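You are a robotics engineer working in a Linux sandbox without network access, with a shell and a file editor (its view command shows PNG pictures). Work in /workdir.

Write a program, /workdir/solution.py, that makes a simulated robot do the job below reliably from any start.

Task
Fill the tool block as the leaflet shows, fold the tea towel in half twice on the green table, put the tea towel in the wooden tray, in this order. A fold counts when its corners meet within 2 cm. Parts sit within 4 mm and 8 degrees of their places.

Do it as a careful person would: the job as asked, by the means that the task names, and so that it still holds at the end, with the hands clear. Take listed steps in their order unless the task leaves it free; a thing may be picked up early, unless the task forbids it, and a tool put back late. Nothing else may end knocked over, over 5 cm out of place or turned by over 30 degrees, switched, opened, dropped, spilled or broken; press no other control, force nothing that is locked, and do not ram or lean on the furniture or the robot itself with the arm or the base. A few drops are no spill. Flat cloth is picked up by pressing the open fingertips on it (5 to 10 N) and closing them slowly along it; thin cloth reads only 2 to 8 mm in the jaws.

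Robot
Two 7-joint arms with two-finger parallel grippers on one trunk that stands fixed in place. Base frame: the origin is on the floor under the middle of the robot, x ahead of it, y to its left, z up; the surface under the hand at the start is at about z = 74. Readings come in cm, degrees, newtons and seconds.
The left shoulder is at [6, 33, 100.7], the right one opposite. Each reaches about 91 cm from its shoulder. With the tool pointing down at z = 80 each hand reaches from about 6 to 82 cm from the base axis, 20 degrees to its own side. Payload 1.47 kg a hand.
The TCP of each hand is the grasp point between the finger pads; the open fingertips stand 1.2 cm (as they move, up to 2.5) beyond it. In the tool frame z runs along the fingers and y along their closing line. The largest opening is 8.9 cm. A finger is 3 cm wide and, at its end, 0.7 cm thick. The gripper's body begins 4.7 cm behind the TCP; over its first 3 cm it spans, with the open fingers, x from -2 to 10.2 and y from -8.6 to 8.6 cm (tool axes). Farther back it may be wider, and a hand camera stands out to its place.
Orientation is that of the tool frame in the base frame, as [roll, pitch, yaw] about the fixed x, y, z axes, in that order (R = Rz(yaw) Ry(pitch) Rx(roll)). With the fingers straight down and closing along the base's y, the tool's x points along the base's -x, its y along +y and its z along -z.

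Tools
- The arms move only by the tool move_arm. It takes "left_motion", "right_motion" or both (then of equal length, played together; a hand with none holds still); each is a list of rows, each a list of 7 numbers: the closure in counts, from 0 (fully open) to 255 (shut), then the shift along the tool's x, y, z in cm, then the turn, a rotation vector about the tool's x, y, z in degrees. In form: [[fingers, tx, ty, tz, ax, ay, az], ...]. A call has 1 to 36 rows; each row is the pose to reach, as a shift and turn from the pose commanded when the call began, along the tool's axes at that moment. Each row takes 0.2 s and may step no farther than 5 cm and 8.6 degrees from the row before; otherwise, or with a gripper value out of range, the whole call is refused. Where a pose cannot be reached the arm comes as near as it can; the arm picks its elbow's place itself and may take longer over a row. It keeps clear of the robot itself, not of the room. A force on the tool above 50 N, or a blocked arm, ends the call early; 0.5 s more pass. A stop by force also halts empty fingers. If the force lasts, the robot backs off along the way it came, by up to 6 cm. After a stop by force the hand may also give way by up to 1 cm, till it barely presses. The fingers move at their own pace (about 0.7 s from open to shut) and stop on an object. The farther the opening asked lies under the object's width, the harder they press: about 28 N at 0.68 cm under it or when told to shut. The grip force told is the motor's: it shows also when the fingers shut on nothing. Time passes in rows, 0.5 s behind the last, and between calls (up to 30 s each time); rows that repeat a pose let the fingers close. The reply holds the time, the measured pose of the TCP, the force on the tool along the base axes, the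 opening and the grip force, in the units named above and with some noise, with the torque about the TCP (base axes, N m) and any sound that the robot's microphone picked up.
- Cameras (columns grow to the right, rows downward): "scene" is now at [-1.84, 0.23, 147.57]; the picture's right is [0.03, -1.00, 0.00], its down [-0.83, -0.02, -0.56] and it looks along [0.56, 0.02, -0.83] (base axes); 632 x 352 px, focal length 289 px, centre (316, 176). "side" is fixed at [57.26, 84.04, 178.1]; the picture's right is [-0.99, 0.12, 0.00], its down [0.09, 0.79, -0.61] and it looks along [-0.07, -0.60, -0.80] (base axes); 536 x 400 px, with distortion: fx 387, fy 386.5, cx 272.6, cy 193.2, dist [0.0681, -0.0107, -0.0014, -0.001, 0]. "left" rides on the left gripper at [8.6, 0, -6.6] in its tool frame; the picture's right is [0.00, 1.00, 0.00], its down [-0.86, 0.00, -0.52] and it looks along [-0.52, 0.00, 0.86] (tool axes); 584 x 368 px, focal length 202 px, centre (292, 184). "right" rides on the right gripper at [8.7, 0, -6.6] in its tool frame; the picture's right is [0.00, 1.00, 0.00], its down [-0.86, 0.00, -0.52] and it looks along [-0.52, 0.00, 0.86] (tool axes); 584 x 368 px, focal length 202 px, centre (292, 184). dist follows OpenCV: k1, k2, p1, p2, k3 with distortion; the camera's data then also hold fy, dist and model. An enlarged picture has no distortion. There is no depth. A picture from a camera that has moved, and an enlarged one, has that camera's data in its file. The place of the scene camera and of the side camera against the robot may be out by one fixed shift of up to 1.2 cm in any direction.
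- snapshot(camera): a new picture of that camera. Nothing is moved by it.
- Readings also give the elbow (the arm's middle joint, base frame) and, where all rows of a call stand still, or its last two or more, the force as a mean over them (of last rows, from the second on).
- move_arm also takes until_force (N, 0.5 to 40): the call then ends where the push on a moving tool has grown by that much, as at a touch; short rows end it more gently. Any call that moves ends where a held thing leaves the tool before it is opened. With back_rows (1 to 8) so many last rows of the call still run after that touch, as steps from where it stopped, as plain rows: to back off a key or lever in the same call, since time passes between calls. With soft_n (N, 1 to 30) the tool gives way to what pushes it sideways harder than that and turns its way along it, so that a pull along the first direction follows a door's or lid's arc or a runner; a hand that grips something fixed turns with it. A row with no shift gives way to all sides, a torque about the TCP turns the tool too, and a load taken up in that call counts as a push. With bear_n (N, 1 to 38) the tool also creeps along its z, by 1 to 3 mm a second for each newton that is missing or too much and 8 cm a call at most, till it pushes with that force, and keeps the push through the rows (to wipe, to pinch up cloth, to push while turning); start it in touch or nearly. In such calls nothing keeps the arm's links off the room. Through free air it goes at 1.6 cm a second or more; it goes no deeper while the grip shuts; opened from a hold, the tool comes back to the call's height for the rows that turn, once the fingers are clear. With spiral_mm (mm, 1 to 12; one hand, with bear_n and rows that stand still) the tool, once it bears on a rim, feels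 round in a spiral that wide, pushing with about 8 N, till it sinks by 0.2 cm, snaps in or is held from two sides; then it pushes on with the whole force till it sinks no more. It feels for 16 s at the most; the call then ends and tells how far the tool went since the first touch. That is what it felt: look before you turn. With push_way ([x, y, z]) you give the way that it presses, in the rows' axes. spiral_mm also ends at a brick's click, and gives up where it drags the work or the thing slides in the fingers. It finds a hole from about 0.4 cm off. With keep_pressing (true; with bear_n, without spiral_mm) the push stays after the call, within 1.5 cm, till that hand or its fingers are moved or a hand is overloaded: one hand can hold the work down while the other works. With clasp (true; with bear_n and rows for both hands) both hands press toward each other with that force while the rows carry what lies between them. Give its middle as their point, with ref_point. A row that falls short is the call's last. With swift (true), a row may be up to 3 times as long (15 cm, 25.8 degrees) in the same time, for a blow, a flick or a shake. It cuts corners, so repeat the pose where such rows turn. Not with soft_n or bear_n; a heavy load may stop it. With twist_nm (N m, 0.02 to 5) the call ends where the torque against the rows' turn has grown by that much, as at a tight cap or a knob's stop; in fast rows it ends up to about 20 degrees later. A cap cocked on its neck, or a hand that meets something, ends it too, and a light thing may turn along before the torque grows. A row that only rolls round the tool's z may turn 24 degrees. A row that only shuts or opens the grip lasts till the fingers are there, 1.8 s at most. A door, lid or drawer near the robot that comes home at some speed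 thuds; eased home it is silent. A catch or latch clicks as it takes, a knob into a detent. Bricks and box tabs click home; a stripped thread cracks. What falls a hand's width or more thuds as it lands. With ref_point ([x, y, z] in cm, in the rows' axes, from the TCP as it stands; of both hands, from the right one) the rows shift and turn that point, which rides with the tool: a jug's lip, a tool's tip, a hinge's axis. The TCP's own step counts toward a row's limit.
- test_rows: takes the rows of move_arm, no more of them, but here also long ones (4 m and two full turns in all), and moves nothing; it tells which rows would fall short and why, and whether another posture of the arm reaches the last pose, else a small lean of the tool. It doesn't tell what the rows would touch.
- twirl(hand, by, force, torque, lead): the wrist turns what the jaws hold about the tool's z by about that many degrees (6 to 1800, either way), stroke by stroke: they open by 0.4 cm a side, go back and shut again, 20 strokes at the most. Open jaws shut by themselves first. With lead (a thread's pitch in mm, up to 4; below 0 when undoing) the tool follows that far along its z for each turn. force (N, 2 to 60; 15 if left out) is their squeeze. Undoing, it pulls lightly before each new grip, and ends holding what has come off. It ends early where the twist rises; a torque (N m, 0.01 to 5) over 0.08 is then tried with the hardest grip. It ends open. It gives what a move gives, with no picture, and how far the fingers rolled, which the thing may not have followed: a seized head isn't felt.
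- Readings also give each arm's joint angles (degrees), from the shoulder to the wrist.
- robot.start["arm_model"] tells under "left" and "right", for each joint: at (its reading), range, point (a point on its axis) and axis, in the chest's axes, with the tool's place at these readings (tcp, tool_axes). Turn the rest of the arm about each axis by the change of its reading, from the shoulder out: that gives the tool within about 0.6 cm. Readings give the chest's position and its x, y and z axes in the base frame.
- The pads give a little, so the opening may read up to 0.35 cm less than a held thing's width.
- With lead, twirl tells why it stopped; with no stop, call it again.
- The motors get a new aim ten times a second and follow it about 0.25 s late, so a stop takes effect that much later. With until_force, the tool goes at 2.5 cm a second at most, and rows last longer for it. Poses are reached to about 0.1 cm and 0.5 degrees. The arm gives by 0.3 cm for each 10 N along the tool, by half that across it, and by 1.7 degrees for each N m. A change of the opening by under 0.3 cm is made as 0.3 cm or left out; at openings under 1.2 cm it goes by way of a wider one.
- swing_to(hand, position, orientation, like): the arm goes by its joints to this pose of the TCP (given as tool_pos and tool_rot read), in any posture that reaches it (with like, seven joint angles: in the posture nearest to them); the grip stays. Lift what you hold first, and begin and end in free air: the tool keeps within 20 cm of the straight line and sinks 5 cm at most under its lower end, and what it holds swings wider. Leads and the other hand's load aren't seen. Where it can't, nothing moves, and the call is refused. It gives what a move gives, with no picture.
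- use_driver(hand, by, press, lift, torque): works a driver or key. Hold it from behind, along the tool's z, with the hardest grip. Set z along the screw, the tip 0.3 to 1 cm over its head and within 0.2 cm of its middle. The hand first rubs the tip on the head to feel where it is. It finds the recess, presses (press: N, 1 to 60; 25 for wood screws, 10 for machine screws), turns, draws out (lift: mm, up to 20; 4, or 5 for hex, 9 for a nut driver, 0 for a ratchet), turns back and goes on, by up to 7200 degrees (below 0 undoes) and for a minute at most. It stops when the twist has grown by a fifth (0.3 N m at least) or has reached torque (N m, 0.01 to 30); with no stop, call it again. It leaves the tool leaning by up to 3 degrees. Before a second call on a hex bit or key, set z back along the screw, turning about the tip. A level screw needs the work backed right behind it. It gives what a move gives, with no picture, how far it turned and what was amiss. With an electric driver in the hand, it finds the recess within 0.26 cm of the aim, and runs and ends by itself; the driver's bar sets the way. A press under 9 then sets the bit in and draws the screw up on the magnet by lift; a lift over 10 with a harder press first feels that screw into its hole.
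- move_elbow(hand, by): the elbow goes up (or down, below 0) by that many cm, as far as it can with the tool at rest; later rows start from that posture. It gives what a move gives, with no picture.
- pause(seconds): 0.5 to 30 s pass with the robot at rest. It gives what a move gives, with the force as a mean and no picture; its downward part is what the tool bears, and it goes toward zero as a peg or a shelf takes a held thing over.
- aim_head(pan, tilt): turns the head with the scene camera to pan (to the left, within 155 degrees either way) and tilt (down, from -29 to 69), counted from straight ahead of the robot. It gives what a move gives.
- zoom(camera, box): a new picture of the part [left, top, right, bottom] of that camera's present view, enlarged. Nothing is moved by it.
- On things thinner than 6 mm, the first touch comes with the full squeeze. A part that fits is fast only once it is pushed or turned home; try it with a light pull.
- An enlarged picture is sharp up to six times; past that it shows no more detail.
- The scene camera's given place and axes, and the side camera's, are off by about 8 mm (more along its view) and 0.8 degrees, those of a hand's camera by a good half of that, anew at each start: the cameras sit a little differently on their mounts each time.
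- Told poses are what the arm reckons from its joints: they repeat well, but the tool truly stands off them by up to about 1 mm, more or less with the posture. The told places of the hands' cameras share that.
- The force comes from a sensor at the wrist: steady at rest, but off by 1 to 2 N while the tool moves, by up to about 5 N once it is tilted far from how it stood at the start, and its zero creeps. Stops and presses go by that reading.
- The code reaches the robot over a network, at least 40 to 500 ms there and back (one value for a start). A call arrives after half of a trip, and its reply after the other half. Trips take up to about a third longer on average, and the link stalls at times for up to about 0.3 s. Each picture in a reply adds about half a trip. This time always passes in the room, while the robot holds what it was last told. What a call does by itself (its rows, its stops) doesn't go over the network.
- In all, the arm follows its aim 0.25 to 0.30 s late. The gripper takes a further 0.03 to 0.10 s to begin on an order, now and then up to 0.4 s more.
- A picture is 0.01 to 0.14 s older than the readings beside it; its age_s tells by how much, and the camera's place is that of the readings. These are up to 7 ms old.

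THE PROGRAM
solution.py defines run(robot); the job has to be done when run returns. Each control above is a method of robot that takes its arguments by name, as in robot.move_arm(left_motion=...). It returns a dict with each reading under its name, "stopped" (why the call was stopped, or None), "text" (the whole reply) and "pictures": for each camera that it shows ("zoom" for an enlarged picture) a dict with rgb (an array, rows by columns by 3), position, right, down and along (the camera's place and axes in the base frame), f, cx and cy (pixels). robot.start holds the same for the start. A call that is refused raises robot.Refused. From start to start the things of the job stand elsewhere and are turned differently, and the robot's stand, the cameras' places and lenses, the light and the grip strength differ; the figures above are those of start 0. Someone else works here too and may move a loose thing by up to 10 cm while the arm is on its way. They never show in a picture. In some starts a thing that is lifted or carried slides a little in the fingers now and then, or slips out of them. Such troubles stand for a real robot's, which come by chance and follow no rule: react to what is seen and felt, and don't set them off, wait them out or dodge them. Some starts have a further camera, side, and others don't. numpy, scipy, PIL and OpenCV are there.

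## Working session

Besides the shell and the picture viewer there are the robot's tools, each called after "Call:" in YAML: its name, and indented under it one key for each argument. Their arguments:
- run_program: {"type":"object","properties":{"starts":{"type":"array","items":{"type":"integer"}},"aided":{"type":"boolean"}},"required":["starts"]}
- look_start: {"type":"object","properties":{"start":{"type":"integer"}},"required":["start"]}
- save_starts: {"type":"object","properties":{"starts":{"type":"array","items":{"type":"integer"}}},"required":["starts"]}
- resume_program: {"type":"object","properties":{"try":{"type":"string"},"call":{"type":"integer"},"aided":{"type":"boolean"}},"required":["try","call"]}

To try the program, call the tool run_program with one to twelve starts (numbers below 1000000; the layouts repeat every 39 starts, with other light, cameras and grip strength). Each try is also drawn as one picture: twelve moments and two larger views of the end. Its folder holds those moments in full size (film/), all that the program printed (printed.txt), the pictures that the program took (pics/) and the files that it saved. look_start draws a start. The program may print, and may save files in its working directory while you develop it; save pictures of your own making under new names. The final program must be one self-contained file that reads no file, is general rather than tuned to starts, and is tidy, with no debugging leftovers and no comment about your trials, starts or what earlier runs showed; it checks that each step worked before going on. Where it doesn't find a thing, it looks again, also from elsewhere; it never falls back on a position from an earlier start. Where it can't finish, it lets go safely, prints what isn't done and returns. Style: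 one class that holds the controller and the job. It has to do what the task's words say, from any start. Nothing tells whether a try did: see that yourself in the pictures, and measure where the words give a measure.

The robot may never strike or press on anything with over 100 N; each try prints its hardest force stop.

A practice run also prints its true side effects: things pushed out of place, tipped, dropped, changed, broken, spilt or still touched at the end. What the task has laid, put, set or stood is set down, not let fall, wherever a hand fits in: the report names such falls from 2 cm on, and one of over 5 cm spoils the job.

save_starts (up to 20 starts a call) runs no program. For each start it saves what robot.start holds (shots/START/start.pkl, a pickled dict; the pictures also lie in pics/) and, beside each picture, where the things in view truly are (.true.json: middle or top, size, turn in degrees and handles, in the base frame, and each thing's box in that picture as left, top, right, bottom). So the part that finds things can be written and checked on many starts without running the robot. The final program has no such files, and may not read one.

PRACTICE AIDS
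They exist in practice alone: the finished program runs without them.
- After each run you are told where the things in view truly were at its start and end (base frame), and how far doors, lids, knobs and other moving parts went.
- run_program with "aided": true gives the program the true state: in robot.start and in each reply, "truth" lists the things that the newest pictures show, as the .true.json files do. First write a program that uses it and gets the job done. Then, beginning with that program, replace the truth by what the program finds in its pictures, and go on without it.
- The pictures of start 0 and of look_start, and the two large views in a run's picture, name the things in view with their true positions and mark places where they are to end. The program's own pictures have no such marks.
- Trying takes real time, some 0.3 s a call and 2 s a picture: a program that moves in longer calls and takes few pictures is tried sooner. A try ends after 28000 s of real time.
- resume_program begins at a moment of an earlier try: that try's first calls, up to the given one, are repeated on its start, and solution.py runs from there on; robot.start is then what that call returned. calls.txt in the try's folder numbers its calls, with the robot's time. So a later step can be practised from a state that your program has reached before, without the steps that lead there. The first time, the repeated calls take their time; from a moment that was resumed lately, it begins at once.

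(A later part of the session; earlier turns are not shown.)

```bash
cd /workdir && cat src/a_head.py && cat dev/build.py && cat dev/exp_q.py && cat dev/exp_t2.py && cat dev/exp_t3.py && cat dev/ed.py
```

```text
"""Fill the tool block, fold the tea towel twice and lay it in the wooden tray.

Lengths are in cm and angles in degrees (joint angles in radians). Places are in the base frame,
unless they are said to be in the hand's frame or in a thing's own. A hand pose is a pair
(position, rotation matrix); the pose of a thing that stands on the table is (x, y, yaw).
"""
from collections import Counter
from functools import lru_cache, partial
from itertools import compress, cycle, islice, product
from types import SimpleNamespace as Record

import cv2
import numpy as np
from scipy import ndimage
from scipy.optimize import least_squares
from scipy.spatial.transform import Rotation

X, Y, Z = np.eye(3)
DOWN = np.diag([-1.0, 1.0, -1.0])
HANDS = ("left", "right")
OTHER = {"left": "right", "right": "left"}
FULL_OPENING = 8.9
LIFT = 2.5
LINK_RADIUS = 7.0
STRETCHED = np.radians(36)
TABLE = 74.0
TABLE_SIZE = (78.0, 118.0)

# The leaflet: each part goes into the hole with the ring of its own colour. First the tools,
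# handle down and flat heads in line with the row, then the vials, cap up.
TOOLS = {"red": "spade", "blue": "rake", "yellow": "tamper", "purple": "brush", "pink": "dibber"}
VIALS = {"grey": "gravel vial", "orange": "sand vial", "black": "charcoal vial",
         "white": "chalk vial", "brown": "bark vial"}
NAMES = {**TOOLS, **VIALS}
PALE = {"grey", "white"}
FLAT_HEADS = ("red", "blue", "purple")
TOOL = Record(radius=0.75, outline=0.77, length=15.2, handle=8.4, hole_depth=3.2, ring=1.385, row=2.65,
              grip=5.8, gap=0.13, slide=3.5, hover=5.0, release=1.3)
VIAL = Record(radius=1.5, length=6.0, filling=1.33, cap_radius=1.37, cap=1.2, hole_depth=1.6, ring=2.09, row=-1.75,
              grip=3.4, gap=0.45, slide=1.9, hover=5.5, release=0.55)
KIND = {**dict.fromkeys(TOOLS, TOOL), **dict.fromkeys(VIALS, VIAL)}
BLOCK_SIZE = np.array([24.0, 9.2, 4.0])
HOLES = {colour: np.array([4.7 * (i % 5 - 2), kind.row, BLOCK_SIZE[2]])
         for i, (colour, kind) in enumerate(KIND.items())}
LEAFLET_SIZE = np.array([19.3, 42.0, 26.5])
TRAY_SIZE = np.array([26.0, 20.0, 2.8])
TRAY_FLOOR = 0.5
TRAY_WALL = 0.8
TRAY_GRIP = np.array([0, 9.6, 1.7])
TOWEL_SIZE = np.array([40.3, 28.1])
FOLDED_SIZES = np.array([TOWEL_SIZE, (40.3, 14.4), (20.3, 14.6)])

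# Cloth is pinched by an edge. The inner fingertip pins it, so far in (bite), while the outer one
# comes along the table and turns the edge up. For each number of folds: the bite, and how high
# the inner fingertip then stands on the layers.
PINCHES = (Record(bite=4.0, step=0.0), Record(bite=4.0, step=0.21), Record(bite=3.0, step=0.42))
PINCH_PRESS = 7
INSET = 6.0
RELEASE = 4.2
BERTH = 28.5

# Strokes that lay the turned-up edge flat again, best first: their reach and the hand's tilt.
STROKES = ((7, 0), (7, 15), (7, 30), (6.3, 30), (5.5, 30), (4, 30))

# The way over the tray's rim: shares of its length, and heights above the table.
CROSSING = ((0.03, 3), (0.12, 5.5), (0.65, 5.5), (0.9, 4.2), (1, 2.5))

# Places from which a hand looks over the table: x, y, height above the table and yaw.
VIEWPOINTS = (("left", 42, 32, 28, 10), ("right", 38, -28, 32, -5), ("left", 56, 8, 26, -5),
              ("right", 56, -18, 26, 0), ("left", 36, 4, 34, -10), ("left", 56, 46, 26, 25),
              ("right", 54, -36, 26, -30), ("right", 66, -8, 24, 5), ("left", 40, 20, 24, 90),
              ("right", 42, -8, 24, -90), ("left", 44, 40, 24, 170), ("right", 44, -20, 24, -170))

# Colours, with the table's green as the white balance: hue (None for greys) and its tolerance,
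# range of saturation, range of log brightness against the table nearby.
COLOURS = {
    "green": (-131, 30, (0.13, 0.6), (-1.2, 0.6)),
    "red": (-5, 15, (0.44, 3.0), (-1.8, 0.7)),
    "blue": (126, 22, (0.28, 3.0), (-1.8, 0.8)),
    "yellow": (-79, 9, (0.50, 3.0), (-1.0, 0.9)),
    "purple": (62, 19, (0.28, 3.0), (-1.8, 0.8)),
    "pink": (25, 15, (0.22, 0.9), (-0.9, 1.0)),
    "orange": (-61, 10, (0.50, 1.8), (-0.6, 0.8)),
    "brown": (-36, 18, (0.16, 0.9), (-1.4, 0.15)),
    "grey": (None, 0, (-1, 0.11), (-0.24, 0.5)),
    "white": (None, 0, (-1, 0.11), (0.5, 2.0)),
    "black": (None, 0, (-1, 0.16), (-4.0, -0.24)),
    "colourless": (None, 0, (-1, 0.22), (-4.0, 2.0)),
    "wood": (-55, 14, (0.24, 0.9), (-1.3, 0.7)),
    "paper": (None, 0, (-1, 0.15), (0.0, 2.0)),
    "stripe": (-6, 26, (0.08, 1.0), (-0.6, 1.0)),
}
NEUTRAL = np.array([0.19, 0.22], np.float32)

# Views from above share one grid over everything within reach: rows along x, columns along y.
CELL = 0.25
GRID = np.stack(np.meshgrid(np.arange(15, 115, CELL), np.arange(-85, 75, CELL), indexing="ij"), axis=-1)
import sys,glob,os
os.chdir('/workdir')
def source(): return ''.join(open(f).read() for f in sorted(glob.glob('src/*.py')))
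if __name__=='__main__':
    s=source()
    for extra in sys.argv[1:]: s+='\n\n'+(open(extra).read() if extra.endswith('.py') else extra)
    open('solution.py','w').write(s); compile(s,'solution.py','exec'); print(len(s.splitlines()),'lines')
def MAIN(s):
    hands = HANDS
    y = s.pose('right')[1][:, 1] * (1, 1, 0); inward = unit(y * np.sign(y @ -X)); side = np.cross(inward, Z)
    t0 = s.tc(); F = np.array([side, -inward, Z]).T
    edges = {}
    for h in hands:
        p, R = s.pose(h); tip = p + R[:, 2] * fingertip(5.5)
        edges[h] = Record(spot=tip + inward * 5.5 / 2, inward=inward, axes=R, step=0)
    base = np.r_[np.arange(5.5 - STEP, 0, -STEP), 0, 0, 0]
    ops = {h: np.r_[[5.5] * max(k, 0), base, [0] * max(-k, 0)] for h, k in (('left', LEAD), ('right', -LEAD))}
    s.opening.update(ops)
    s.send({h: [shifted(pinch_pose(e, o), APART * s.arms[h].side * side * min((5.5 - o) / 2, 1)) for o in ops[h]] for h, e in edges.items()}, bear_n=PINCH_PRESS)
    f = [s.reading[h + '_ft_force'][1] for h in hands]
    s.glide({h: [tip_pose(e.spot - inward * 1.5 + 0.8 * Z + APART * s.arms[h].side * side, e.axes)] for h, e in edges.items()}, 1.0)
    log('PQ', LEAD, STEP, APART, [s.width(h) for h in hands], *[((q - o) @ F).round(1) for q, o in zip(s.tc()[1:3], t0[1:3])], 'f', f, [s.reading[h + '_ft_force'][1] for h in hands], 'grip', s.reading['left_gripper_force'])
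    for h in hands: s.robot.snapshot(camera=h)
def MAIN(s):
    for h in HANDS: s.calibrate(h)
    for h in HANDS: s.note_furniture(s.picture(h, s.robot.start['pictures'][h]), h)
    t = s.robot.T; tb = t['green table_top']['top']; B = t['tool block']; W = t['wooden tray_top']
    s.remember('near edge', tb[0] - 39, .1); s.remember('right edge', tb[1] - 59, .1); s.remember('block', np.array([*B['centre'][:2], B['yaw'], 0]), 1)
    if 'tray' not in s.seen: s.remember('tray', np.array([*W['top'][:2], W['yaw'] + 90]), 100)
    if 'towel' not in s.seen: s.remember('towel', np.array([*t['tea towel']['centre'][:2], 90]), 100)
    s.put_towel_away()
class Dev(Dev):
    tag = None
    def state(s, tag):
        t = s.tc(); p, R = s.pose('right'); tip = p + R[:, 2] * fingertip(s.width('right'))
        F = np.array([s.away, -s.inw, Z]).T
        log(f"   ST {tag:6} w {s.width('right'):.2f} tip {((tip - s.t0) @ F).round(1)} f {np.round(s.reading['right_ft_force'], 1)}", *[((q - s.t0) @ F).round(1) for q in t])
    def send(s, paths, **o):
        r = super().send(paths, **o)
        if s.tag: s.state(s.tag)
        return r
    def fold_across(s, c):
        s.inw = unit(c[0] - c[3]); s.away = np.cross(Z, s.inw); s.t0 = s.tc()[0] * (1, 1, 0) + TABLE * Z
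        super().fold_across(c); s.tag = None
    def draw(s, ways, step=1.5):
        if len(ways) == 1 and len(ways['right']) == 6: s.tag = 'draw'
        super().draw(ways, step)
    def glide(s, ways, step, **o):
        if s.tag and step == 0.7:
            s.tag = 'stroke'; w = ways['right']
            for pose in (w[0], w[1], between(w[1], w[2], 1, 1, 2)[0], w[2]): r = super().glide({'right': [pose]}, step)
            s.tag = 'lift'
            return r
        return super().glide(ways, step, **o)
    def lay_in_tray(s, c): raise KeyboardInterrupt
_M = MAIN
def MAIN(s):
    try: _M(s)
    except KeyboardInterrupt: pass
def sub(f, a, b):
    s=open(f).read(); assert s.count(a)==1,(f,s.count(a),a[:60]); open(f,'w').write(s.replace(a,b))
def between(f, a, b, new):
    s=open(f).read(); i=s.index(a); j=s.index(b,i); open(f,'w').write(s[:i]+new+s[j:])
A,B,C,D,E,G,M='src/a_head.py','src/b_geo.py','src/c_find.py','src/d_arm.py','src/e_job.py','dev/dbg.py','dev/mock.py'
```

```bash
cd /workdir && sed -n 1,735p src/e_job.py | head -400
```

```text
# -------------------------------------------------------------------------------------- the job

class Job:
    """The controller of both arms, what they have seen on the table, and the steps of the job.

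    A step that finds that it didn't work raises RuntimeError; the job then looks and tries anew.
    """

    def __init__(self, robot):
        self.robot, self.reading = robot, robot.start
        self.arms = {hand: arm_chain(robot.start, hand) for hand in HANDS}
        self.opening = {hand: self.width(hand) for hand in HANDS}
        self.lens = {hand: (robot.start["pictures"][hand]["position"] - self.pose(hand)[0]) @ self.pose(hand)[1]
                     for hand in HANDS}
        self.mount = {hand: np.zeros(6) for hand in HANDS}
        self.balance = dict.fromkeys(HANDS)
        self.load = dict.fromkeys(HANDS)
        self.seen = {}
        self.seated, self.offered = set(), set()  # parts in their holes, and those that have been over them
        self.failures = Counter()
        self.unreached = Counter()  # how often a hand has found no way to a part
        self.viewpoints, self.leads = viewpoints(), []  # where to look from; the leads come first
        self.unfound = set()
        self.hindered = set()
        self.spine = 90.0  # where the towel's second fold faces
        self.tray_moved = np.zeros(3)
        self.troubles = (RuntimeError, robot.Refused, LookupError, ValueError, cv2.error)

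    # ---------------------------------------------------------------------- readings and motion

    def pose(self, hand):
        axes = Rotation.from_euler("xyz", self.reading[f"{hand}_tool_rot"], degrees=True).as_matrix()
        return np.array(self.reading[f"{hand}_tool_pos"]), axes

    def joints(self, hand):
        return np.radians([self.reading[f"{hand}_joint angles"]])

    def width(self, hand):
        return self.reading[f"{hand}_width"]

    def send(self, paths, **options):
        """One call of move_arm, with a row for each pose of the hands' paths."""
        motions = {}
        for hand, path in paths.items():
            position, axes = self.pose(hand)
            openings = np.broadcast_to(self.opening[hand], len(path))
            motions[f"{hand}_motion"] = [
                [round(255 * (1 - min(opening / FULL_OPENING, 1))), *((p - position) @ axes).tolist(),
                 *np.degrees(turn_between(axes, r) @ axes).tolist()] for (p, r), opening in zip(path, openings)]
            self.opening[hand] = float(openings[-1])
        self.reading = self.robot.move_arm(**motions, **options)
        self.check_loads()
        return self.reading["stopped"]

    def check_loads(self):
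        """Notices by the opening when a load is gone, or has slid so far that it hangs by its cap or stem."""
        for hand, load in self.load.items():
            if load and self.width(hand) < 0.25:
                self.load[hand] = None
                self.lose(load.colour, self.pose(hand)[0])
                raise RuntimeError(f"the {NAMES[load.colour]} slipped out of the fingers")
            if load and not load.hangs and self.width(hand) < load.gripped - 0.17:
                load.foot, load.hangs = load.foot - KIND[load.colour].slide * load.axis, True
                raise RuntimeError(f"the {NAMES[load.colour]} has slid far in the fingers")

    def move(self, hand, poses, step=4.0, **options):
        """Goes through the poses in straight lines; gives the reason if it was stopped."""
        path = [self.pose(hand)]
        for pose in poses:
            if norm(pose[0] - path[-1][0]) > 0.02 or norm(turn_between(path[-1][1], pose[1])) > 0.002:
                path += between(path[-1], pose, step, 6.5) + [pose]
        for first in range(1, len(path), 22):
            rows = path[first:first + 22]
            if self.send({hand: rows + rows[-1:]}, **options):
                return self.reading["stopped"]
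        return None

    def glide(self, ways, step, **options):
        """Takes the hands through their poses together without a halt; gives the reason if it was stopped."""
        paths = {hand: [self.pose(hand)] for hand in ways}
        for poses in zip(*ways.values()):
            count = max(len(between(paths[hand][-1], pose, step, 6.5)) for hand, pose in zip(ways, poses))
            for hand, pose in zip(ways, poses):
                paths[hand] += between(paths[hand][-1], pose, step, 6.5, count)
        for first in range(1, max(map(len, paths.values())), 35):
            rows = {hand: path[first:first + 35] for hand, path in paths.items()}
            if self.send({hand: path + path[-1:] for hand, path in rows.items()}, **options):
                return self.reading["stopped"]
        return None

    def go(self, hand, poses, step=4.0, **options):
        """A move that has to get there."""
        stopped = self.move(hand, poses, step, **options)
        position, axes = self.pose(hand)
        if stopped or norm(position - poses[-1][0]) > 0.7 or norm(turn_between(axes, poses[-1][1])) > 0.05:
            if not options:
                self.hindered.add(hand)
            raise RuntimeError(f"the {hand} hand didn't get through ({stopped or 'it fell short'})")

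    def set_opening(self, hand, opening):
        if abs(opening - self.opening[hand]) > 0.01:
            self.opening[hand] = opening
            self.send({hand: [self.pose(hand)]})

    def obstacles(self, hand, without=()):
        """What this hand has to keep clear of."""
        bodies = [solid((60, 0, TABLE - 20), np.eye(3), (200, 200, 20), -0.3)]
        if "near edge" in self.seen:
            bodies.append(solid((self.where("near edge") + TABLE_SIZE[0] + 20, 0, 120), np.eye(3), (20, 200, 80)))
        if "right edge" in self.seen:
            bodies.append(solid((60, self.where("right edge") - 20, 120), np.eye(3), (200, 20, 80), 1.0))
        for name, size, margin in (("block", BLOCK_SIZE, 0.0), ("tray", TRAY_SIZE, 1.0)):
            if name in self.seen and name not in without:
                pose = self.where(name)
                bodies.append(solid(place(pose, Z * size[2] / 2), turn(Z, pose[2]), size / 2, margin))
        if "leaflet" in self.seen:
            pose, (depth, width, height) = self.where("leaflet"), LEAFLET_SIZE
            for side in (-1, 1):
                axes = turn(Z, pose[2]) @ turn(Y, -side * np.degrees(np.arctan2(depth / 2, height)))
                half = (0.1, width / 2 + 0.7, np.hypot(depth / 2, height) / 2)
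                bodies.append(solid(place(pose, (side * depth / 4, 0, height / 2)), axes, half, 0.7))
        for colour in KIND.keys() - set(without):
            if colour in self.seated:
                bodies += part_solids(colour, self.seat(colour), turn(Z, self.where("block")[2]))
            elif colour in self.seen:
                foot, axis = self.where(colour)
                bodies += part_solids(colour, foot, frame_along(axis), 0.1)
        if "other arm" in without:
            return bodies
        other = OTHER[hand]
        position, axes = self.pose(other)
        bodies.append(solid(position + axes @ (3, 0, -8), axes, (8, 8.6, 10.5), 2.0))
        links = link_points(self.arms[other], self.joints(other))[0]
        return bodies + [solid(point, np.eye(3), (0, 0, 0), LINK_RADIUS + 2) for point in links[2:]]

    def path_is_safe(self, hand, path, bodies):
        """Whether the arm's links stay clear along a joint path, or at least come little nearer."""
        links = link_points(self.arms[hand], path)
        needed = min(LINK_RADIUS, clearance(links[:1], bodies, LINK_RADIUS) - 0.3)
        return clearance(links, bodies, LINK_RADIUS) >= needed

    def good_postures(self, hand, poses, bodies):
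        """Joint angles at the first pose from which the arm can follow the others, best first."""
        arm = self.arms[hand]

        def merit(path):
            return ease(arm, path) - 2 * abs(path[0] - self.joints(hand)).max()

        for path in sorted(postures(arm, poses), key=merit, reverse=True):
            if clearance(link_points(arm, path), bodies, LINK_RADIUS + 1) > LINK_RADIUS + 0.7:
                yield path[0]

    def can_follow(self, hand, poses, without=()):
        bodies = self.obstacles(hand, [*without, "other arm"])
        return next(self.good_postures(hand, poses, bodies), None) is not None

    def route_to(self, hand, goal, then, bodies):
        """A clear route to the goal that lets the arm go on through then, and the ease of it all."""
        start = self.pose(hand)
        for route in islice(free_routes(start, goal, self.width(hand), bodies, self.load[hand]), 6):
            for path in follow(self.arms[hand], self.joints(hand), [start, *route]):
                for onward in follow(self.arms[hand], path[-1:], [goal, *then]):
                    if self.path_is_safe(hand, np.vstack([path, onward]), bodies):
                        return route, ease(self.arms[hand], onward)
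        return None, -np.inf

    def travel(self, hand, goal, then=(), watch=None):
        """Takes the hand to the goal through free air, in a posture that can go on through then.

        watch is called while the hand is still well short of the goal.
        """
        bodies = self.obstacles(hand)
        route, merit = self.route_to(hand, goal, then, bodies)
        if route and merit < 45 and not self.load[hand]:
            best = max((ease(self.arms[hand], path) for path in postures(self.arms[hand], [goal, *then])), default=0)
            wanting = merit < best - 15
        else:
            wanting = route is None
        if wanting or hand in self.hindered:
            self.hindered.discard(hand)
            self.change_posture(hand, goal, then, bodies)
            route = self.route_to(hand, goal, then, bodies)[0]
        if route is None:
            self.back_off(hand)
            raise RuntimeError(f"the {hand} hand has no clear way")
        step = 3.0 if self.load[hand] else 4.5
        if watch:
            first, route = split_route([self.pose(hand), *route], 15)
            self.go(hand, first, step)
            watch()
        self.go(hand, route, step)

    def back_off(self, hand):
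        """Draws a hand that is down among the things gently back along its fingers."""
        position, axes = self.pose(hand)
        if position[2] < TABLE + 20:
            self.move(hand, [(position - 4 * axes[:, 2] + Z, axes)], 0.5, until_force=6)

    def change_posture(self, hand, goal, then, bodies):
        """Brings the arm, high above the table, into a posture that suits the goal, if need be by a plain one."""
        start = self.pose(hand)
        for spot in (perch(start), shifted(start, max(TABLE + 24 - start[0][2], 0) * Z)):
            route = self.route_to(hand, spot, (), bodies)[0]
            if route:
                self.go(hand, route, 4.5)
                if not self.swing_for(hand, goal, then, bodies):
                    self.swing_for(hand, (np.array([46, 20 * self.arms[hand].side, TABLE + 30]), DOWN), (), bodies)
                    self.swing_for(hand, goal, then, bodies)
                return

    def swing_for(self, hand, goal, then, bodies):
        """Swings the arm to a perch from which it can go to the goal and on; tells whether it found a safe way."""
        arm, width, load = self.arms[hand], self.width(hand), self.load[hand]
        for shift in ((0, 0, 0), (3, 12 * arm.side, 0), (9, 0, -5)):
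            rest = shifted(perch(goal), shift)
            for route in islice(free_routes(rest, goal, width, bodies, load), 3):
                for posture in self.good_postures(hand, [rest, *route, *then], bodies):
                    line = np.linspace(self.joints(hand)[0], posture, 25)
                    poses = list(zip(*forward(arm, line)[:2]))
                    if self.path_is_safe(hand, line, bodies) and hand_clearance(poses, width, bodies, load) > 2:
                        self.swing(hand, rest, posture)
                        return True
        return False

    def swing(self, hand, pose, posture):
        angles = Rotation.from_matrix(pose[1]).as_euler("xyz", degrees=True)
        self.reading = self.robot.swing_to(hand=hand, position=pose[0].tolist(), orientation=angles.tolist(),
                                           like=np.degrees(posture).tolist())
        if self.reading["stopped"]:
            raise RuntimeError(f"the {hand} arm was stopped in its swing ({self.reading['stopped']})")

    def park(self, hand):
        side = self.arms[hand].side
        spot = np.array([34.0, 48.0 if side > 0 else -36.0, TABLE + 30])
        if norm(self.pose(hand)[0] - spot) > 1:
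            self.travel(hand, (spot, hand_axes(30 * side)))

    # ----------------------------------------------------------------------------------- looking

    def eye(self, hand):
        position, axes = self.pose(hand)
        return position + axes @ self.lens[hand]

    def calibrate(self, hand):
        """Finds how the hand's camera really sits, from the open fingers in its picture."""
        self.set_opening(hand, FULL_OPENING)
        for box in ([117, 130, 467, 350], [92, 110, 492, 362], [0, 0, 584, 368]):
            raw = self.robot.zoom(camera=hand, box=box)["pictures"]["zoom"]
            pic = develop(raw, self.eye(hand), np.zeros(6), self.balance[hand])
            mount = fit_mount(pic, self.pose(hand), self.width(hand))
            if mount is not None:
                self.mount[hand] = mount
                return True
        return False

    def picture(self, hand, raw=None):
        """A picture of the hand's camera, with the robot and the leaflet marked as not free."""
        raw = raw or self.robot.snapshot(camera=hand)["pictures"][hand]
        pic = develop(raw, self.eye(hand), self.mount[hand], self.balance[hand])
        self.balance[hand] = pic.balance
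        for seen_hand in HANDS:
            position, axes = self.pose(seen_hand)
            pieces = hand_pieces(round(self.width(seen_hand), 1))
            for piece in pieces[:-3] if seen_hand == hand else pieces:
                pic.free *= 1 - silhouette(pic, position + piece @ axes.T, 0.1 if seen_hand == hand else 1.0)
        links = link_points(self.arms[OTHER[hand]], self.joints(OTHER[hand]))[0]
        for ends in zip(links, links[1:]):
            pic.free *= 1 - silhouette(pic, np.array(ends), LINK_RADIUS)
        return pic

    def where(self, name):
        return self.seen[name].place

    def seat(self, colour):
        """Where the part's foot stands when it is home in its hole."""
        return place(self.where("block"), HOLES[colour] - KIND[colour].hole_depth * Z)

    def remember(self, name, found, doubt, moved=False):
        """Keeps a sighting, unless an earlier one, still believed, was much surer."""
        if found is not None and (moved or name not in self.seen or doubt < 1.3 * self.seen[name].doubt):
            self.seen[name] = Record(place=found, doubt=doubt)

    def lose(self, name, spot):
        """Notes that a thing has to be looked for, first from around this spot."""
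        if name in self.seen:
            self.seen[name].doubt = np.inf
        hand = "left" if spot[1] > -8 else "right"
        outward = heading(spot - self.arms[hand].points[0])
        for back, height, aside in ((3, 21, 0), (3, 17, 55), (3, 17, -55), (14, 20, 0), (-9, 20, 0), (4, 19, 160)):
            x, y = spot[:2] - back * turn(Z, outward)[:2, 0]
            self.leads.append((hand, x, y, height, outward + aside * self.arms[hand].side))

    def without_parts(self, pic, hand):
        """The picture with the seated parts and the hand's load marked as not free."""
        clouds = [part_points(colour, self.seat(colour), Z) for colour in self.seated]
        if self.load[hand]:
            (position, axes), load = self.pose(hand), self.load[hand]
            clouds.append(position + part_points(load.colour, load.foot, load.axis) @ axes.T)
        return covered(pic, clouds, 0.1)

    def note_block(self, pic, hand):
        """Finds the block where it was, else anywhere in the picture; tells whether it did."""
        pose, moved = None, False
        if "block" in self.seen:
            pose = fit_block(self.without_parts(pic, hand), self.where("block"))
        if pose is None:
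            pose = search_block(pic, partial(self.before_leaflet, pic))
            pose = None if pose is None else fit_block(pic, pose)
            moved = pose is not None and "block" in self.seen and norm((pose - self.where("block"))[:2]) > 2
        if pose is None:
            return False
        self.remember("block", pose, max(norm(place(pose, Z) - pic.origin), 28), moved)
        return True

    def before_leaflet(self, pic, points):
        """Which points on the table the leaflet doesn't hide in this picture."""
        points = np.asarray(points)[..., :2]
        if "leaflet" not in self.seen or not points.size:
            return np.ones(points.shape[:-1], bool)
        pose = self.where("leaflet")
        hidden = silhouette(pic, place(pose, leaflet_points()), 0.5).astype(np.float32)
        pixels = project(pic, np.concatenate([points, np.full_like(points[..., :1], TABLE + 2)], axis=-1))
        return (sample(hidden, pixels) < 0.5) | ((points - pose[:2]) @ turn(Z, pose[2])[:2, 0] < -LEAFLET_SIZE[0] / 2)

    def open_table(self, points, margin=0.5, things=("block", "tray", "leaflet", "towel")):
        """Which points lie on the table, clear of these things."""
        points = np.asarray(points)
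        good = np.ones(points.shape[:-1], bool)
        for axis, name in enumerate(("near edge", "right edge")):
            if name in self.seen:
                half = TABLE_SIZE[axis] / 2
                good &= abs(points[..., axis] - self.where(name) - half) < half - margin + 2
        sizes = {"block": BLOCK_SIZE, "tray": TRAY_SIZE, "leaflet": LEAFLET_SIZE, "towel": TOWEL_SIZE}
        for name in self.seen.keys() & things:
            good &= ~within_footprint(self.where(name)[:3], sizes[name], points, margin)
        return good

    def note_edges(self, pic, doubt):
        """Notes the table's edges; green that begins well inside a known edge begins behind something."""
        for name, edge in zip(("near edge", "right edge"), find_table(pic)):
            if edge is not None and (name not in self.seen or edge < self.where(name) + self.seen[name].doubt):
                self.remember(name, edge, doubt)

    def note_furniture(self, pic, hand):
        self.note_edges(pic, 0.3)
        if "near edge" in self.seen:
            pose, score = find_leaflet(pic, self.where("near edge"))
            self.remember("leaflet", pose, 1.5 / max(score, 0.01) ** 3, score > 0.65)
        self.note_block(pic, hand)
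        self.note_tray(pic)
        self.remember("towel", *find_towel(pic, lambda points: self.before_leaflet(pic, points)
                                           & self.open_table(points, 0, ("block", "leaflet"))))

    def note_tray(self, pic):
        """Finds the tray where it was, or else where it has been moved to."""
        rough = search_tray(pic, self.where("block") if "block" in self.seen else None)
        pose, score = fit_tray(pic, self.where("tray"), 0) if "tray" in self.seen else (None, 0)
        moved = False
        if rough is not None or pose is not None:
            other, other_score = fit_tray(pic, pose, 12) if rough is None else fit_tray(pic, rough, 2)
            if other_score > max(1.3 * score + 0.06, 0.22):
                pose, score, moved = other, other_score, True
        if score > 0.22:
            self.remember("tray", pose, norm(place(pose, Z) - pic.origin) / score, moved)

    def loose_parts(self):
        return [colour for colour in KIND if colour not in self.seated
                and all(not load or load.colour != colour for load in self.load.values())]

    def is_credible(self, colour, foot):
        """Whether to believe a close view of a part; in the hand's shade the grey vials look alike."""
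        known = self.seen.keys() & VIALS.keys() - self.missing()
        here = {other for other in known if norm(self.where(other)[0] - foot) < 2.5}
        return COLOURS[colour][0] is not None or colour in here or not (here or colour in known)

    def note_parts(self, pic, expected=None):
        """Takes over what the picture shows of the loose parts; tells whether it found the expected one.

        Once a part has given trouble, it may also lie on the towel or, if it is a vial, on its side.
        """
        loose = self.loose_parts()
        strays = {colour for colour in loose if self.failures[colour]}

        def allowed(points):
            things = ["block", "tray", "leaflet"] + ([] if strays else ["towel"])
            return self.open_table(points, -0.3, things) & self.before_leaflet(pic, points)

        found = find_vials(pic, allowed, strays & VIALS.keys()) if VIALS.keys() & loose else {}
        found.update({colour: find_tool(pic, colour, allowed) for colour in TOOLS.keys() & loose})
        if expected:
            found = {colour: part for colour, part in found.items() if part and self.is_credible(colour, part[0])}
            found[expected] = found.get(expected) or find_again(pic, expected, *self.where(expected))
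        for colour in loose:
            if colour in self.seen and shows_bare_table(pic, colour, *self.where(colour)):
                if not found.get(colour):
                    self.lose(colour, self.where(colour)[0])
                del self.seen[colour]
            if found.get(colour):
```

```bash
cd /workdir && sed -n 400,735p src/e_job.py
```

```text
            if found.get(colour):
                self.remember(colour, found[colour], max(norm(found[colour][0] - pic.origin), 25), colour == expected)
            elif colour in self.offered & self.missing():
                home = find_again(pic, colour, self.seat(colour), Z)
                if home and norm(home[0] - self.seat(colour)) < 0.5:
                    self.seated.add(colour)
        return bool(found.get(expected))

    def missing(self):
        wanted = ["near edge", "right edge", "leaflet", "block", "tray", "towel", *self.loose_parts()]
        return {name for name in wanted if name not in self.seen or self.seen[name].doubt == np.inf}

    def look_from(self, hand, x, y, height, yaw):
        """A picture from this viewpoint, or from as near it as the hand can get."""
        if abs(self.pose(OTHER[hand])[0][1] - y) < 36:
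            self.park(OTHER[hand])
        self.rise(hand)
        spot, bodies = np.array([x, y, TABLE + height]), self.obstacles(hand)
        inward = unit((np.array([35, 10 * self.arms[hand].side, 0]) - spot) * (X + Y))
        goals = ((spot + back * inward + back * Z / 2, hand_axes(yaw)) for back in range(0, 25, 4))
        goal = next((goal for goal in goals if hand_clearance([goal], 3.0, bodies, self.load[hand]) > 1.5
                     and self.can_follow(hand, [goal])), None)
        if goal is None:
            raise RuntimeError(f"the {hand} hand has no room there")
        self.set_opening(hand, 0.0)
        self.travel(hand, goal)
        return self.picture(hand)

    def survey(self, least=0):
        """Looks from one place after another, so many at the least, till what went missing is found."""
        for count in range(len(self.leads) + len(VIEWPOINTS)):
            if count >= least and self.missing() <= self.unfound:
                break
            if count == 6:
                self.failures.update(self.missing())
            hand, *view = self.leads.pop(0) if self.leads else next(self.viewpoints)
            try:
                pic = self.look_from(hand, *view)
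            except self.troubles as trouble:
                print(f"Leaving out a viewpoint: {trouble}.")
                continue
            self.note_furniture(pic, hand)
            self.note_parts(pic)
        self.leads, self.unfound = [], self.missing()

    # ------------------------------------------------------------------------- planning for parts

    def ways_to_hole(self, load):
        """Ways to seat the load: the hand's poses above the hole, at home, drawn back and off."""
        if not load.can_stand:
            return
        kind, row = KIND[load.colour], wrap(self.where("block")[2] - 90, 180)
        bodies = self.obstacles("left", [load.colour, "other arm"])
        for aside in (0, 180) if load.colour in FLAT_HEADS else (0, -10, 10, -20, 20, 180):
            home = pose_for(load, self.seat(load.colour), hand_axes(row + aside, load.lean))
            way = [shifted(home, (kind.hole_depth + 4.5) * Z), home, shifted(home, -6 * home[1][:, 2])]
            if (hand_clearance(way[:2], load.width, bodies) > 0.05
                    and hand_clearance(way[1:], load.width + kind.release, bodies) > -0.1):
                yield way + [(way[-1][0] - 4 * X + 3 * Z, hand_axes(row + aside, min(load.lean, 10)))]

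    def free_spots(self, origin, bodies):
        """Roomy spots on the table within the left hand's easy reach, those near the origin first."""
        spots = np.c_[GRID[::8, ::8].reshape(-1, 2), np.full(GRID[::8, ::8].size // 2, TABLE)]
        reach = np.linalg.norm((spots - self.arms["left"].points[0])[:, :2], axis=1)
        way = np.linalg.norm((spots - origin)[:, :2], axis=1)
        room = np.min([distance_to(body, spots + 2 * Z) for body in bodies], axis=0)
        good = self.open_table(spots, 3.5) & (room > 3.5) & (way > 4)
        good &= (reach > 28) & (reach < 69) & (spots[:, 1] > -10)
        return spots[good][np.argsort((way - 4 * np.minimum(room, 7))[good])][:60:3]

    def ways_aside(self, hand, load, origin):
        """Ways to set the load down where it is taken more easily; a vial upright, if this grasp allows it."""
        def upright(next_load):
            return [[]] if next_load.can_stand else []

        kind, bodies = KIND[load.colour], self.obstacles(hand, [load.colour, "other arm"])[1:]
        for spot in self.free_spots(origin, bodies):
            if kind is VIAL and load.can_stand:
                outward = heading(spot - self.arms[hand].points[0])
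                choices = [(spot, Z, [hand_axes(outward + aside, load.lean) for aside in (0, -30, 30, -70, 70)])]
            else:
                turns = [turn(Z, yaw) for yaw in ((90,) if kind is TOOL else (90, 180, -120))]
                choices = [(spot + kind.radius * Z - 0.4 * kind.length * t @ X, t @ X, [t @ load.level]) for t in turns]
            for foot, axis, turns in choices:
                onward = upright if kind is VIAL and not load.can_stand else self.ways_to_hole
                if (not self.open_table([foot, foot + kind.length * axis], 1.5).all()
                        or next(self.takings("left", load.colour, foot, axis, onward), None) is None):
                    continue
                for axes in turns:
                    home = pose_for(load, foot, axes)
                    way = [shifted(home, 3 * Z), home, shifted(home, kind.hover * Z)]
                    if hand_clearance(way, load.width + 1.5, bodies) > 0.6:
                        yield way

    def takings(self, hand, colour, foot, axis, ways):
        """Grasps of a part, roomiest first, each with the poses that go on through one of ways(load)."""
        bodies, shoulder = self.obstacles(hand, [colour, "other arm"])[1:], self.arms[hand].points[0]
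        grasps, onward = [], {}
        for yaw, lean in grasp_angles(colour, axis, heading(foot - shoulder)):
            pose = grasp_pose(colour, foot, axis, yaw, lean)
            if norm(pose[0] - 24.7 * pose[1][:, 2] - shoulder) < 72:
                grasps.append((yaw, lean, pose, load_of(colour, pose, foot, axis)))
        for spare, needed in ((1.9, 0.7), (1.3, 0.3), (0.8, 0.0)):
            for yaw, lean, pose, load in grasps:
                hover, hold = hover_pose(colour, pose), (lean, *load.axis.round(1))
                if onward.get(hold) == [] or hand_clearance([hover, pose], load.width + spare, bodies) < needed:
                    continue
                if hold not in onward:
                    onward[hold] = list(islice(ways(load), 3))
                for way in onward[hold]:
                    yield Record(hand=hand, colour=colour, yaw=yaw, lean=lean, opening=load.width + spare, load=load,
                                 poses=[hover, pose, shifted(pose, LIFT * Z)], way=way)

    def plan(self, colour, aside=False):
        """A way to take the part and seat it, or else to set it aside; after failures, another one."""
        foot, axis = self.where(colour)
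        hands = sorted(HANDS, key=lambda hand: norm(foot - self.arms[hand].points[0]) - 12 * (hand == "left"))
        skip = 3 * (self.failures[colour] // 3 % 3)
        for hand in hands if aside else ["left"]:
            if self.unreached[hand, colour] > 1:
                continue
            bodies = self.obstacles(hand, [colour, "other arm"])
            ways = partial(self.ways_aside, hand, origin=foot) if aside else self.ways_to_hole
            for plan in islice(self.takings(hand, colour, foot, axis, ways), skip, 60):
                if not self.can_follow(hand, plan.poses + plan.way, [colour]):
                    continue
                for route in islice(free_routes(plan.poses[-1], plan.way[0], plan.load.width, bodies, plan.load), 2):
                    if self.can_follow(hand, plan.poses + route + plan.way, [colour]):
                        plan.poses, plan.aside = plan.poses + route + plan.way, aside
                        return plan
        return None

    def next_plan(self):
        """The plan for the next part, or for one that stands in its way."""
        known = [colour for colour in self.loose_parts() if colour not in self.missing()]
        due = [colour for colour in known if colour in TOOLS or self.seated >= TOOLS.keys()]
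        due.sort(key=lambda colour: (self.failures[colour] // 2, norm(self.where(colour)[0] - self.seat("yellow"))))
        near = [colour for colour in known if colour not in due
                and any(norm(self.where(colour)[0] - self.where(other)[0]) < 12 for other in due)]
        for aside, colours in ((False, due), (True, due + near)):
            for colour in colours:
                plan = self.plan(colour, aside)
                if plan:
                    return plan
        self.unreached.clear()
        for colour in due:
            self.failures[colour] += 1
            self.lose(colour, self.where(colour)[0])
        raise RuntimeError("no part that is due can be taken" if due else "no part that is due is in sight")

    # -------------------------------------------------------------------------- filling the block

    def make_room(self, hand, poses):
        """Parks the other hand if it is anywhere near these poses."""
        other = self.pose(OTHER[hand])[0]
        if min(norm((pose[0] - other)[:2]) for pose in dense([self.pose(hand), *poses], 5, 180)) < 42:
            self.park(OTHER[hand])

    def rise(self, hand):
        """Lifts a hand that is down at the table straight up."""
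        if self.pose(hand)[0][2] < TABLE + 5:
            self.move(hand, [shifted(self.pose(hand), 4 * Z)], 1.0, until_force=8)

    def pick(self, plan):
        """Takes the part and lifts it; where it turns out to lie otherwise, it leaves it for a new plan."""
        hand, colour, kind = plan.hand, plan.colour, KIND[plan.colour]
        planned_axis = self.where(colour)[1]
        self.make_room(hand, plan.poses)
        self.rise(hand)
        self.set_opening(hand, min(plan.opening, self.opening[hand]))
        self.unreached[hand, colour] += 1
        self.travel(hand, plan.poses[0], plan.poses[1:])
        del self.unreached[hand, colour]
        self.set_opening(hand, plan.opening)
        if not self.note_parts(self.picture(hand), colour):
            if colour in self.seen:
                self.lose(colour, plan.poses[1][0])
            raise RuntimeError(f"the {NAMES[colour]} isn't where it was seen")
        foot, axis = self.where(colour)
        yaw = plan.yaw + (wrap(heading(axis) - heading(planned_axis)) if axis[2] < 0.7 else 0)
        grasp = grasp_pose(colour, foot, axis, yaw, plan.lean)
        hover = hover_pose(colour, grasp)
        if (norm(grasp[0] - plan.poses[1][0]) > 1.5 or axis @ planned_axis < 0.99
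                or hand_clearance([hover, grasp], plan.opening, self.obstacles(hand, [colour])[1:]) < 0):
            return
        self.go(hand, [hover])
        self.go(hand, [shifted(grasp, 0.6 * Z * (kind is TOOL))], 0.5, until_force=4)
        if kind is TOOL:
            self.move(hand, [shifted(grasp, -0.9 * Z)], 0.15, until_force=4)
            self.move(hand, [shifted(self.pose(hand), kind.gap * Z)])
        self.set_opening(hand, plan.load.width + 0.4)
        self.set_opening(hand, 0.0)
        if abs(self.width(hand) - plan.load.width) > 0.35:
            self.set_opening(hand, plan.opening)
            self.lose(colour, foot)
            raise RuntimeError(f"the fingers didn't close on the {NAMES[colour]}")
        del self.seen[colour]
        self.load[hand] = Record(**vars(load_of(colour, self.pose(hand), foot, axis)),
                                 gripped=self.width(hand), hangs=False, aside=plan.aside, tries=0)
        self.go(hand, [shifted(self.pose(hand), LIFT * Z)], 1.0)
        self.measure_load(self.picture(hand), hand)

    def measure_load(self, pic, hand):
        """Looks whether the part sits in the fingers as it was taken, and notes where it has slid to."""
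        (position, axes), load = self.pose(hand), self.load[hand]
        foot, axis = position + axes @ load.foot, axes @ load.axis
        clouds = [part_points(colour, self.seat(colour), Z) for colour in self.seated]
        pic = covered(pic, [c[(c - pic.origin) @ pic.axes[2] < (foot - pic.origin) @ pic.axes[2]] for c in clouds], 0.4)
        near, _, near_share = fit_part(pic, load.colour, foot, axis, axes, (0.15, 0.05, 0.15, 0.01), (0.15, 0.08))
        far, _, far_share = max((fit_part(pic, load.colour, foot - slide * axis, axis, axes, (0.4, 0.1, 0.5, 0.01))
                                 for slide in (0, 0.7, 1.3)), key=lambda fit: fit[2])
        if far_share > max(0.48, near_share + 0.2):
            load.foot = load.foot + (far - foot) @ axes
        elif near_share > 0.28 and norm(near - foot) < 0.35:
            load.foot = load.foot + (near - foot) @ axes * (0.8 if load.colour in TOOLS else 0.4)

    def watch_block(self, hand):
        before = self.where("block")
        self.note_block(self.picture(hand), hand)
        if np.ptp([place(pose, box_corners(BLOCK_SIZE)) for pose in (before, self.where("block"))], axis=0).max() > 1.2:
            raise RuntimeError("the block has been moved")

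    def insert(self, hand, way):
        """Carries the load over its hole, aims it by sight, sets it in and lets go."""
        load = self.load[hand]
        colour, kind = load.colour, KIND[load.colour]
        aside = heading(way[1][1] @ Y) - 90 - self.where("block")[2]
        self.make_room(hand, way)
        self.travel(hand, way[0], way[1:], partial(self.watch_block, hand))
        self.offered.add(colour)
        for look in range(4):
            pic = self.picture(hand)
            if not look:
                self.measure_load(pic, hand)
            if not self.note_block(pic, hand) and not look and self.failures[colour] < 4:
                self.lose("block", self.where("block")[:3])
                self.back_off(hand)
                raise RuntimeError("the block isn't in sight")
            home = pose_for(load, self.seat(colour), hand_axes(self.where("block")[2] + aside, load.lean))
            above = shifted(home, (kind.hole_depth + 0.7) * Z)
            miss = above[0] - self.pose(hand)[0]
            if norm(miss[:2]) > 2:
                return
            if self.move(hand, [shifted(above, max(-miss[2], 0) * Z), above], 1.0, until_force=5) or norm(miss) < 0.25:
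                break
        if not self.set_in(hand, home):
            load.tries += 1
            self.move(hand, [shifted(above, 3 * Z)], 0.5, until_force=15)
            raise RuntimeError(f"the {NAMES[colour]} didn't go into its hole")
        self.let_go(hand, load.width + kind.release)
        self.seated.add(colour)
        self.move(hand, [shifted(self.pose(hand), -6 * home[1][:, 2])], 1.5)

    def set_in(self, hand, home):
        """Lowers the load into its hole, feeling round for it on the rim; tells whether it got to the floor."""
        def height():
            return self.pose(hand)[0][2] - home[0][2]

        rim = KIND[self.load[hand].colour].hole_depth
        push = {"bear_n": 8, "push_way": (-Z @ self.pose(hand)[1]).tolist()}
        for _ in range(3):
            if not self.move(hand, [shifted(self.pose(hand), -(height() + 0.7) * Z)], 0.3, until_force=5):
                return False
            if height() < 0.6:
                return True
            before = height()
            self.send({hand: [self.pose(hand)] * 8}, **push)
            if height() > rim - 0.35:
                self.send({hand: [self.pose(hand)] * 3}, spiral_mm=6, **push)
            if height() > before - 0.15:
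                break
        return height() < 0.9

    def let_go(self, hand, opening):
        self.load[hand] = None
        self.set_opening(hand, opening)

    def set_aside(self, hand, way):
        self.make_room(hand, way)
        self.travel(hand, way[0], way[1:])
        self.measure_load(self.picture(hand), hand)
        self.set_down(hand, 4.5)

    def set_down(self, hand, depth):
        """Lowers the load till it touches, by so much at most, lets go and lifts the hand."""
        load = self.load[hand]
        self.move(hand, [shifted(self.pose(hand), -depth * Z)], 0.3, until_force=4)
        position, axes = self.pose(hand)
        self.let_go(hand, load.width + 1.5)
        self.remember(load.colour, (position + axes @ load.foot, axes @ load.axis), 40, True)
        self.go(hand, [shifted((position, axes), KIND[load.colour].hover * Z)], 1.5)

    def deliver(self, hand):
        """Seats the load; where that can't be done from this grasp, sets it down for another."""
        def feasible(ways):
            return next((way for way in islice(ways, 12) if self.can_follow(hand, way)), None)

        load, (position, axes) = self.load[hand], self.pose(hand)
        foot = position + axes @ load.foot
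        if load.hangs and foot[2] < TABLE + 3:
            self.set_down(hand, 3.5)
            return
        way = None if load.aside or load.hangs or load.tries > 1 else feasible(self.ways_to_hole(load))
        if way:
            self.insert(hand, way)
            return
        way = feasible(self.ways_aside(hand, load, foot))
        if way is None:
            load.tries = 0
            raise RuntimeError(f"there is no free spot for the {NAMES[load.colour]}")
        self.set_aside(hand, way)

    def block_is_full(self):
        """Looks over the block; a part that doesn't show in its hole but on the table is due again."""
        x, y, yaw = self.where("block")[:3]
        pic = self.look_from("left", x - 4, y, 27, wrap(yaw - 90, 180))
        self.note_block(pic, "left")
        doubtful = {colour for colour in KIND if not shows_part(pic, colour, self.seat(colour), Z)}
        self.seated -= doubtful
        self.note_parts(pic)
        self.seated |= doubtful - self.seen.keys()
        return not self.loose_parts()

    def fill_block(self):
        setbacks = 0
        for _ in range(150):
            hand, colour = next((hand for hand in HANDS if self.load[hand]), None), None
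            try:
                if not hand or "block" in self.missing():
                    self.survey()
                if "block" in self.missing():
                    raise RuntimeError("the block isn't in sight")
                if hand and self.load[hand]:
                    colour = self.load[hand].colour
                    self.deliver(hand)
                elif self.loose_parts():
```

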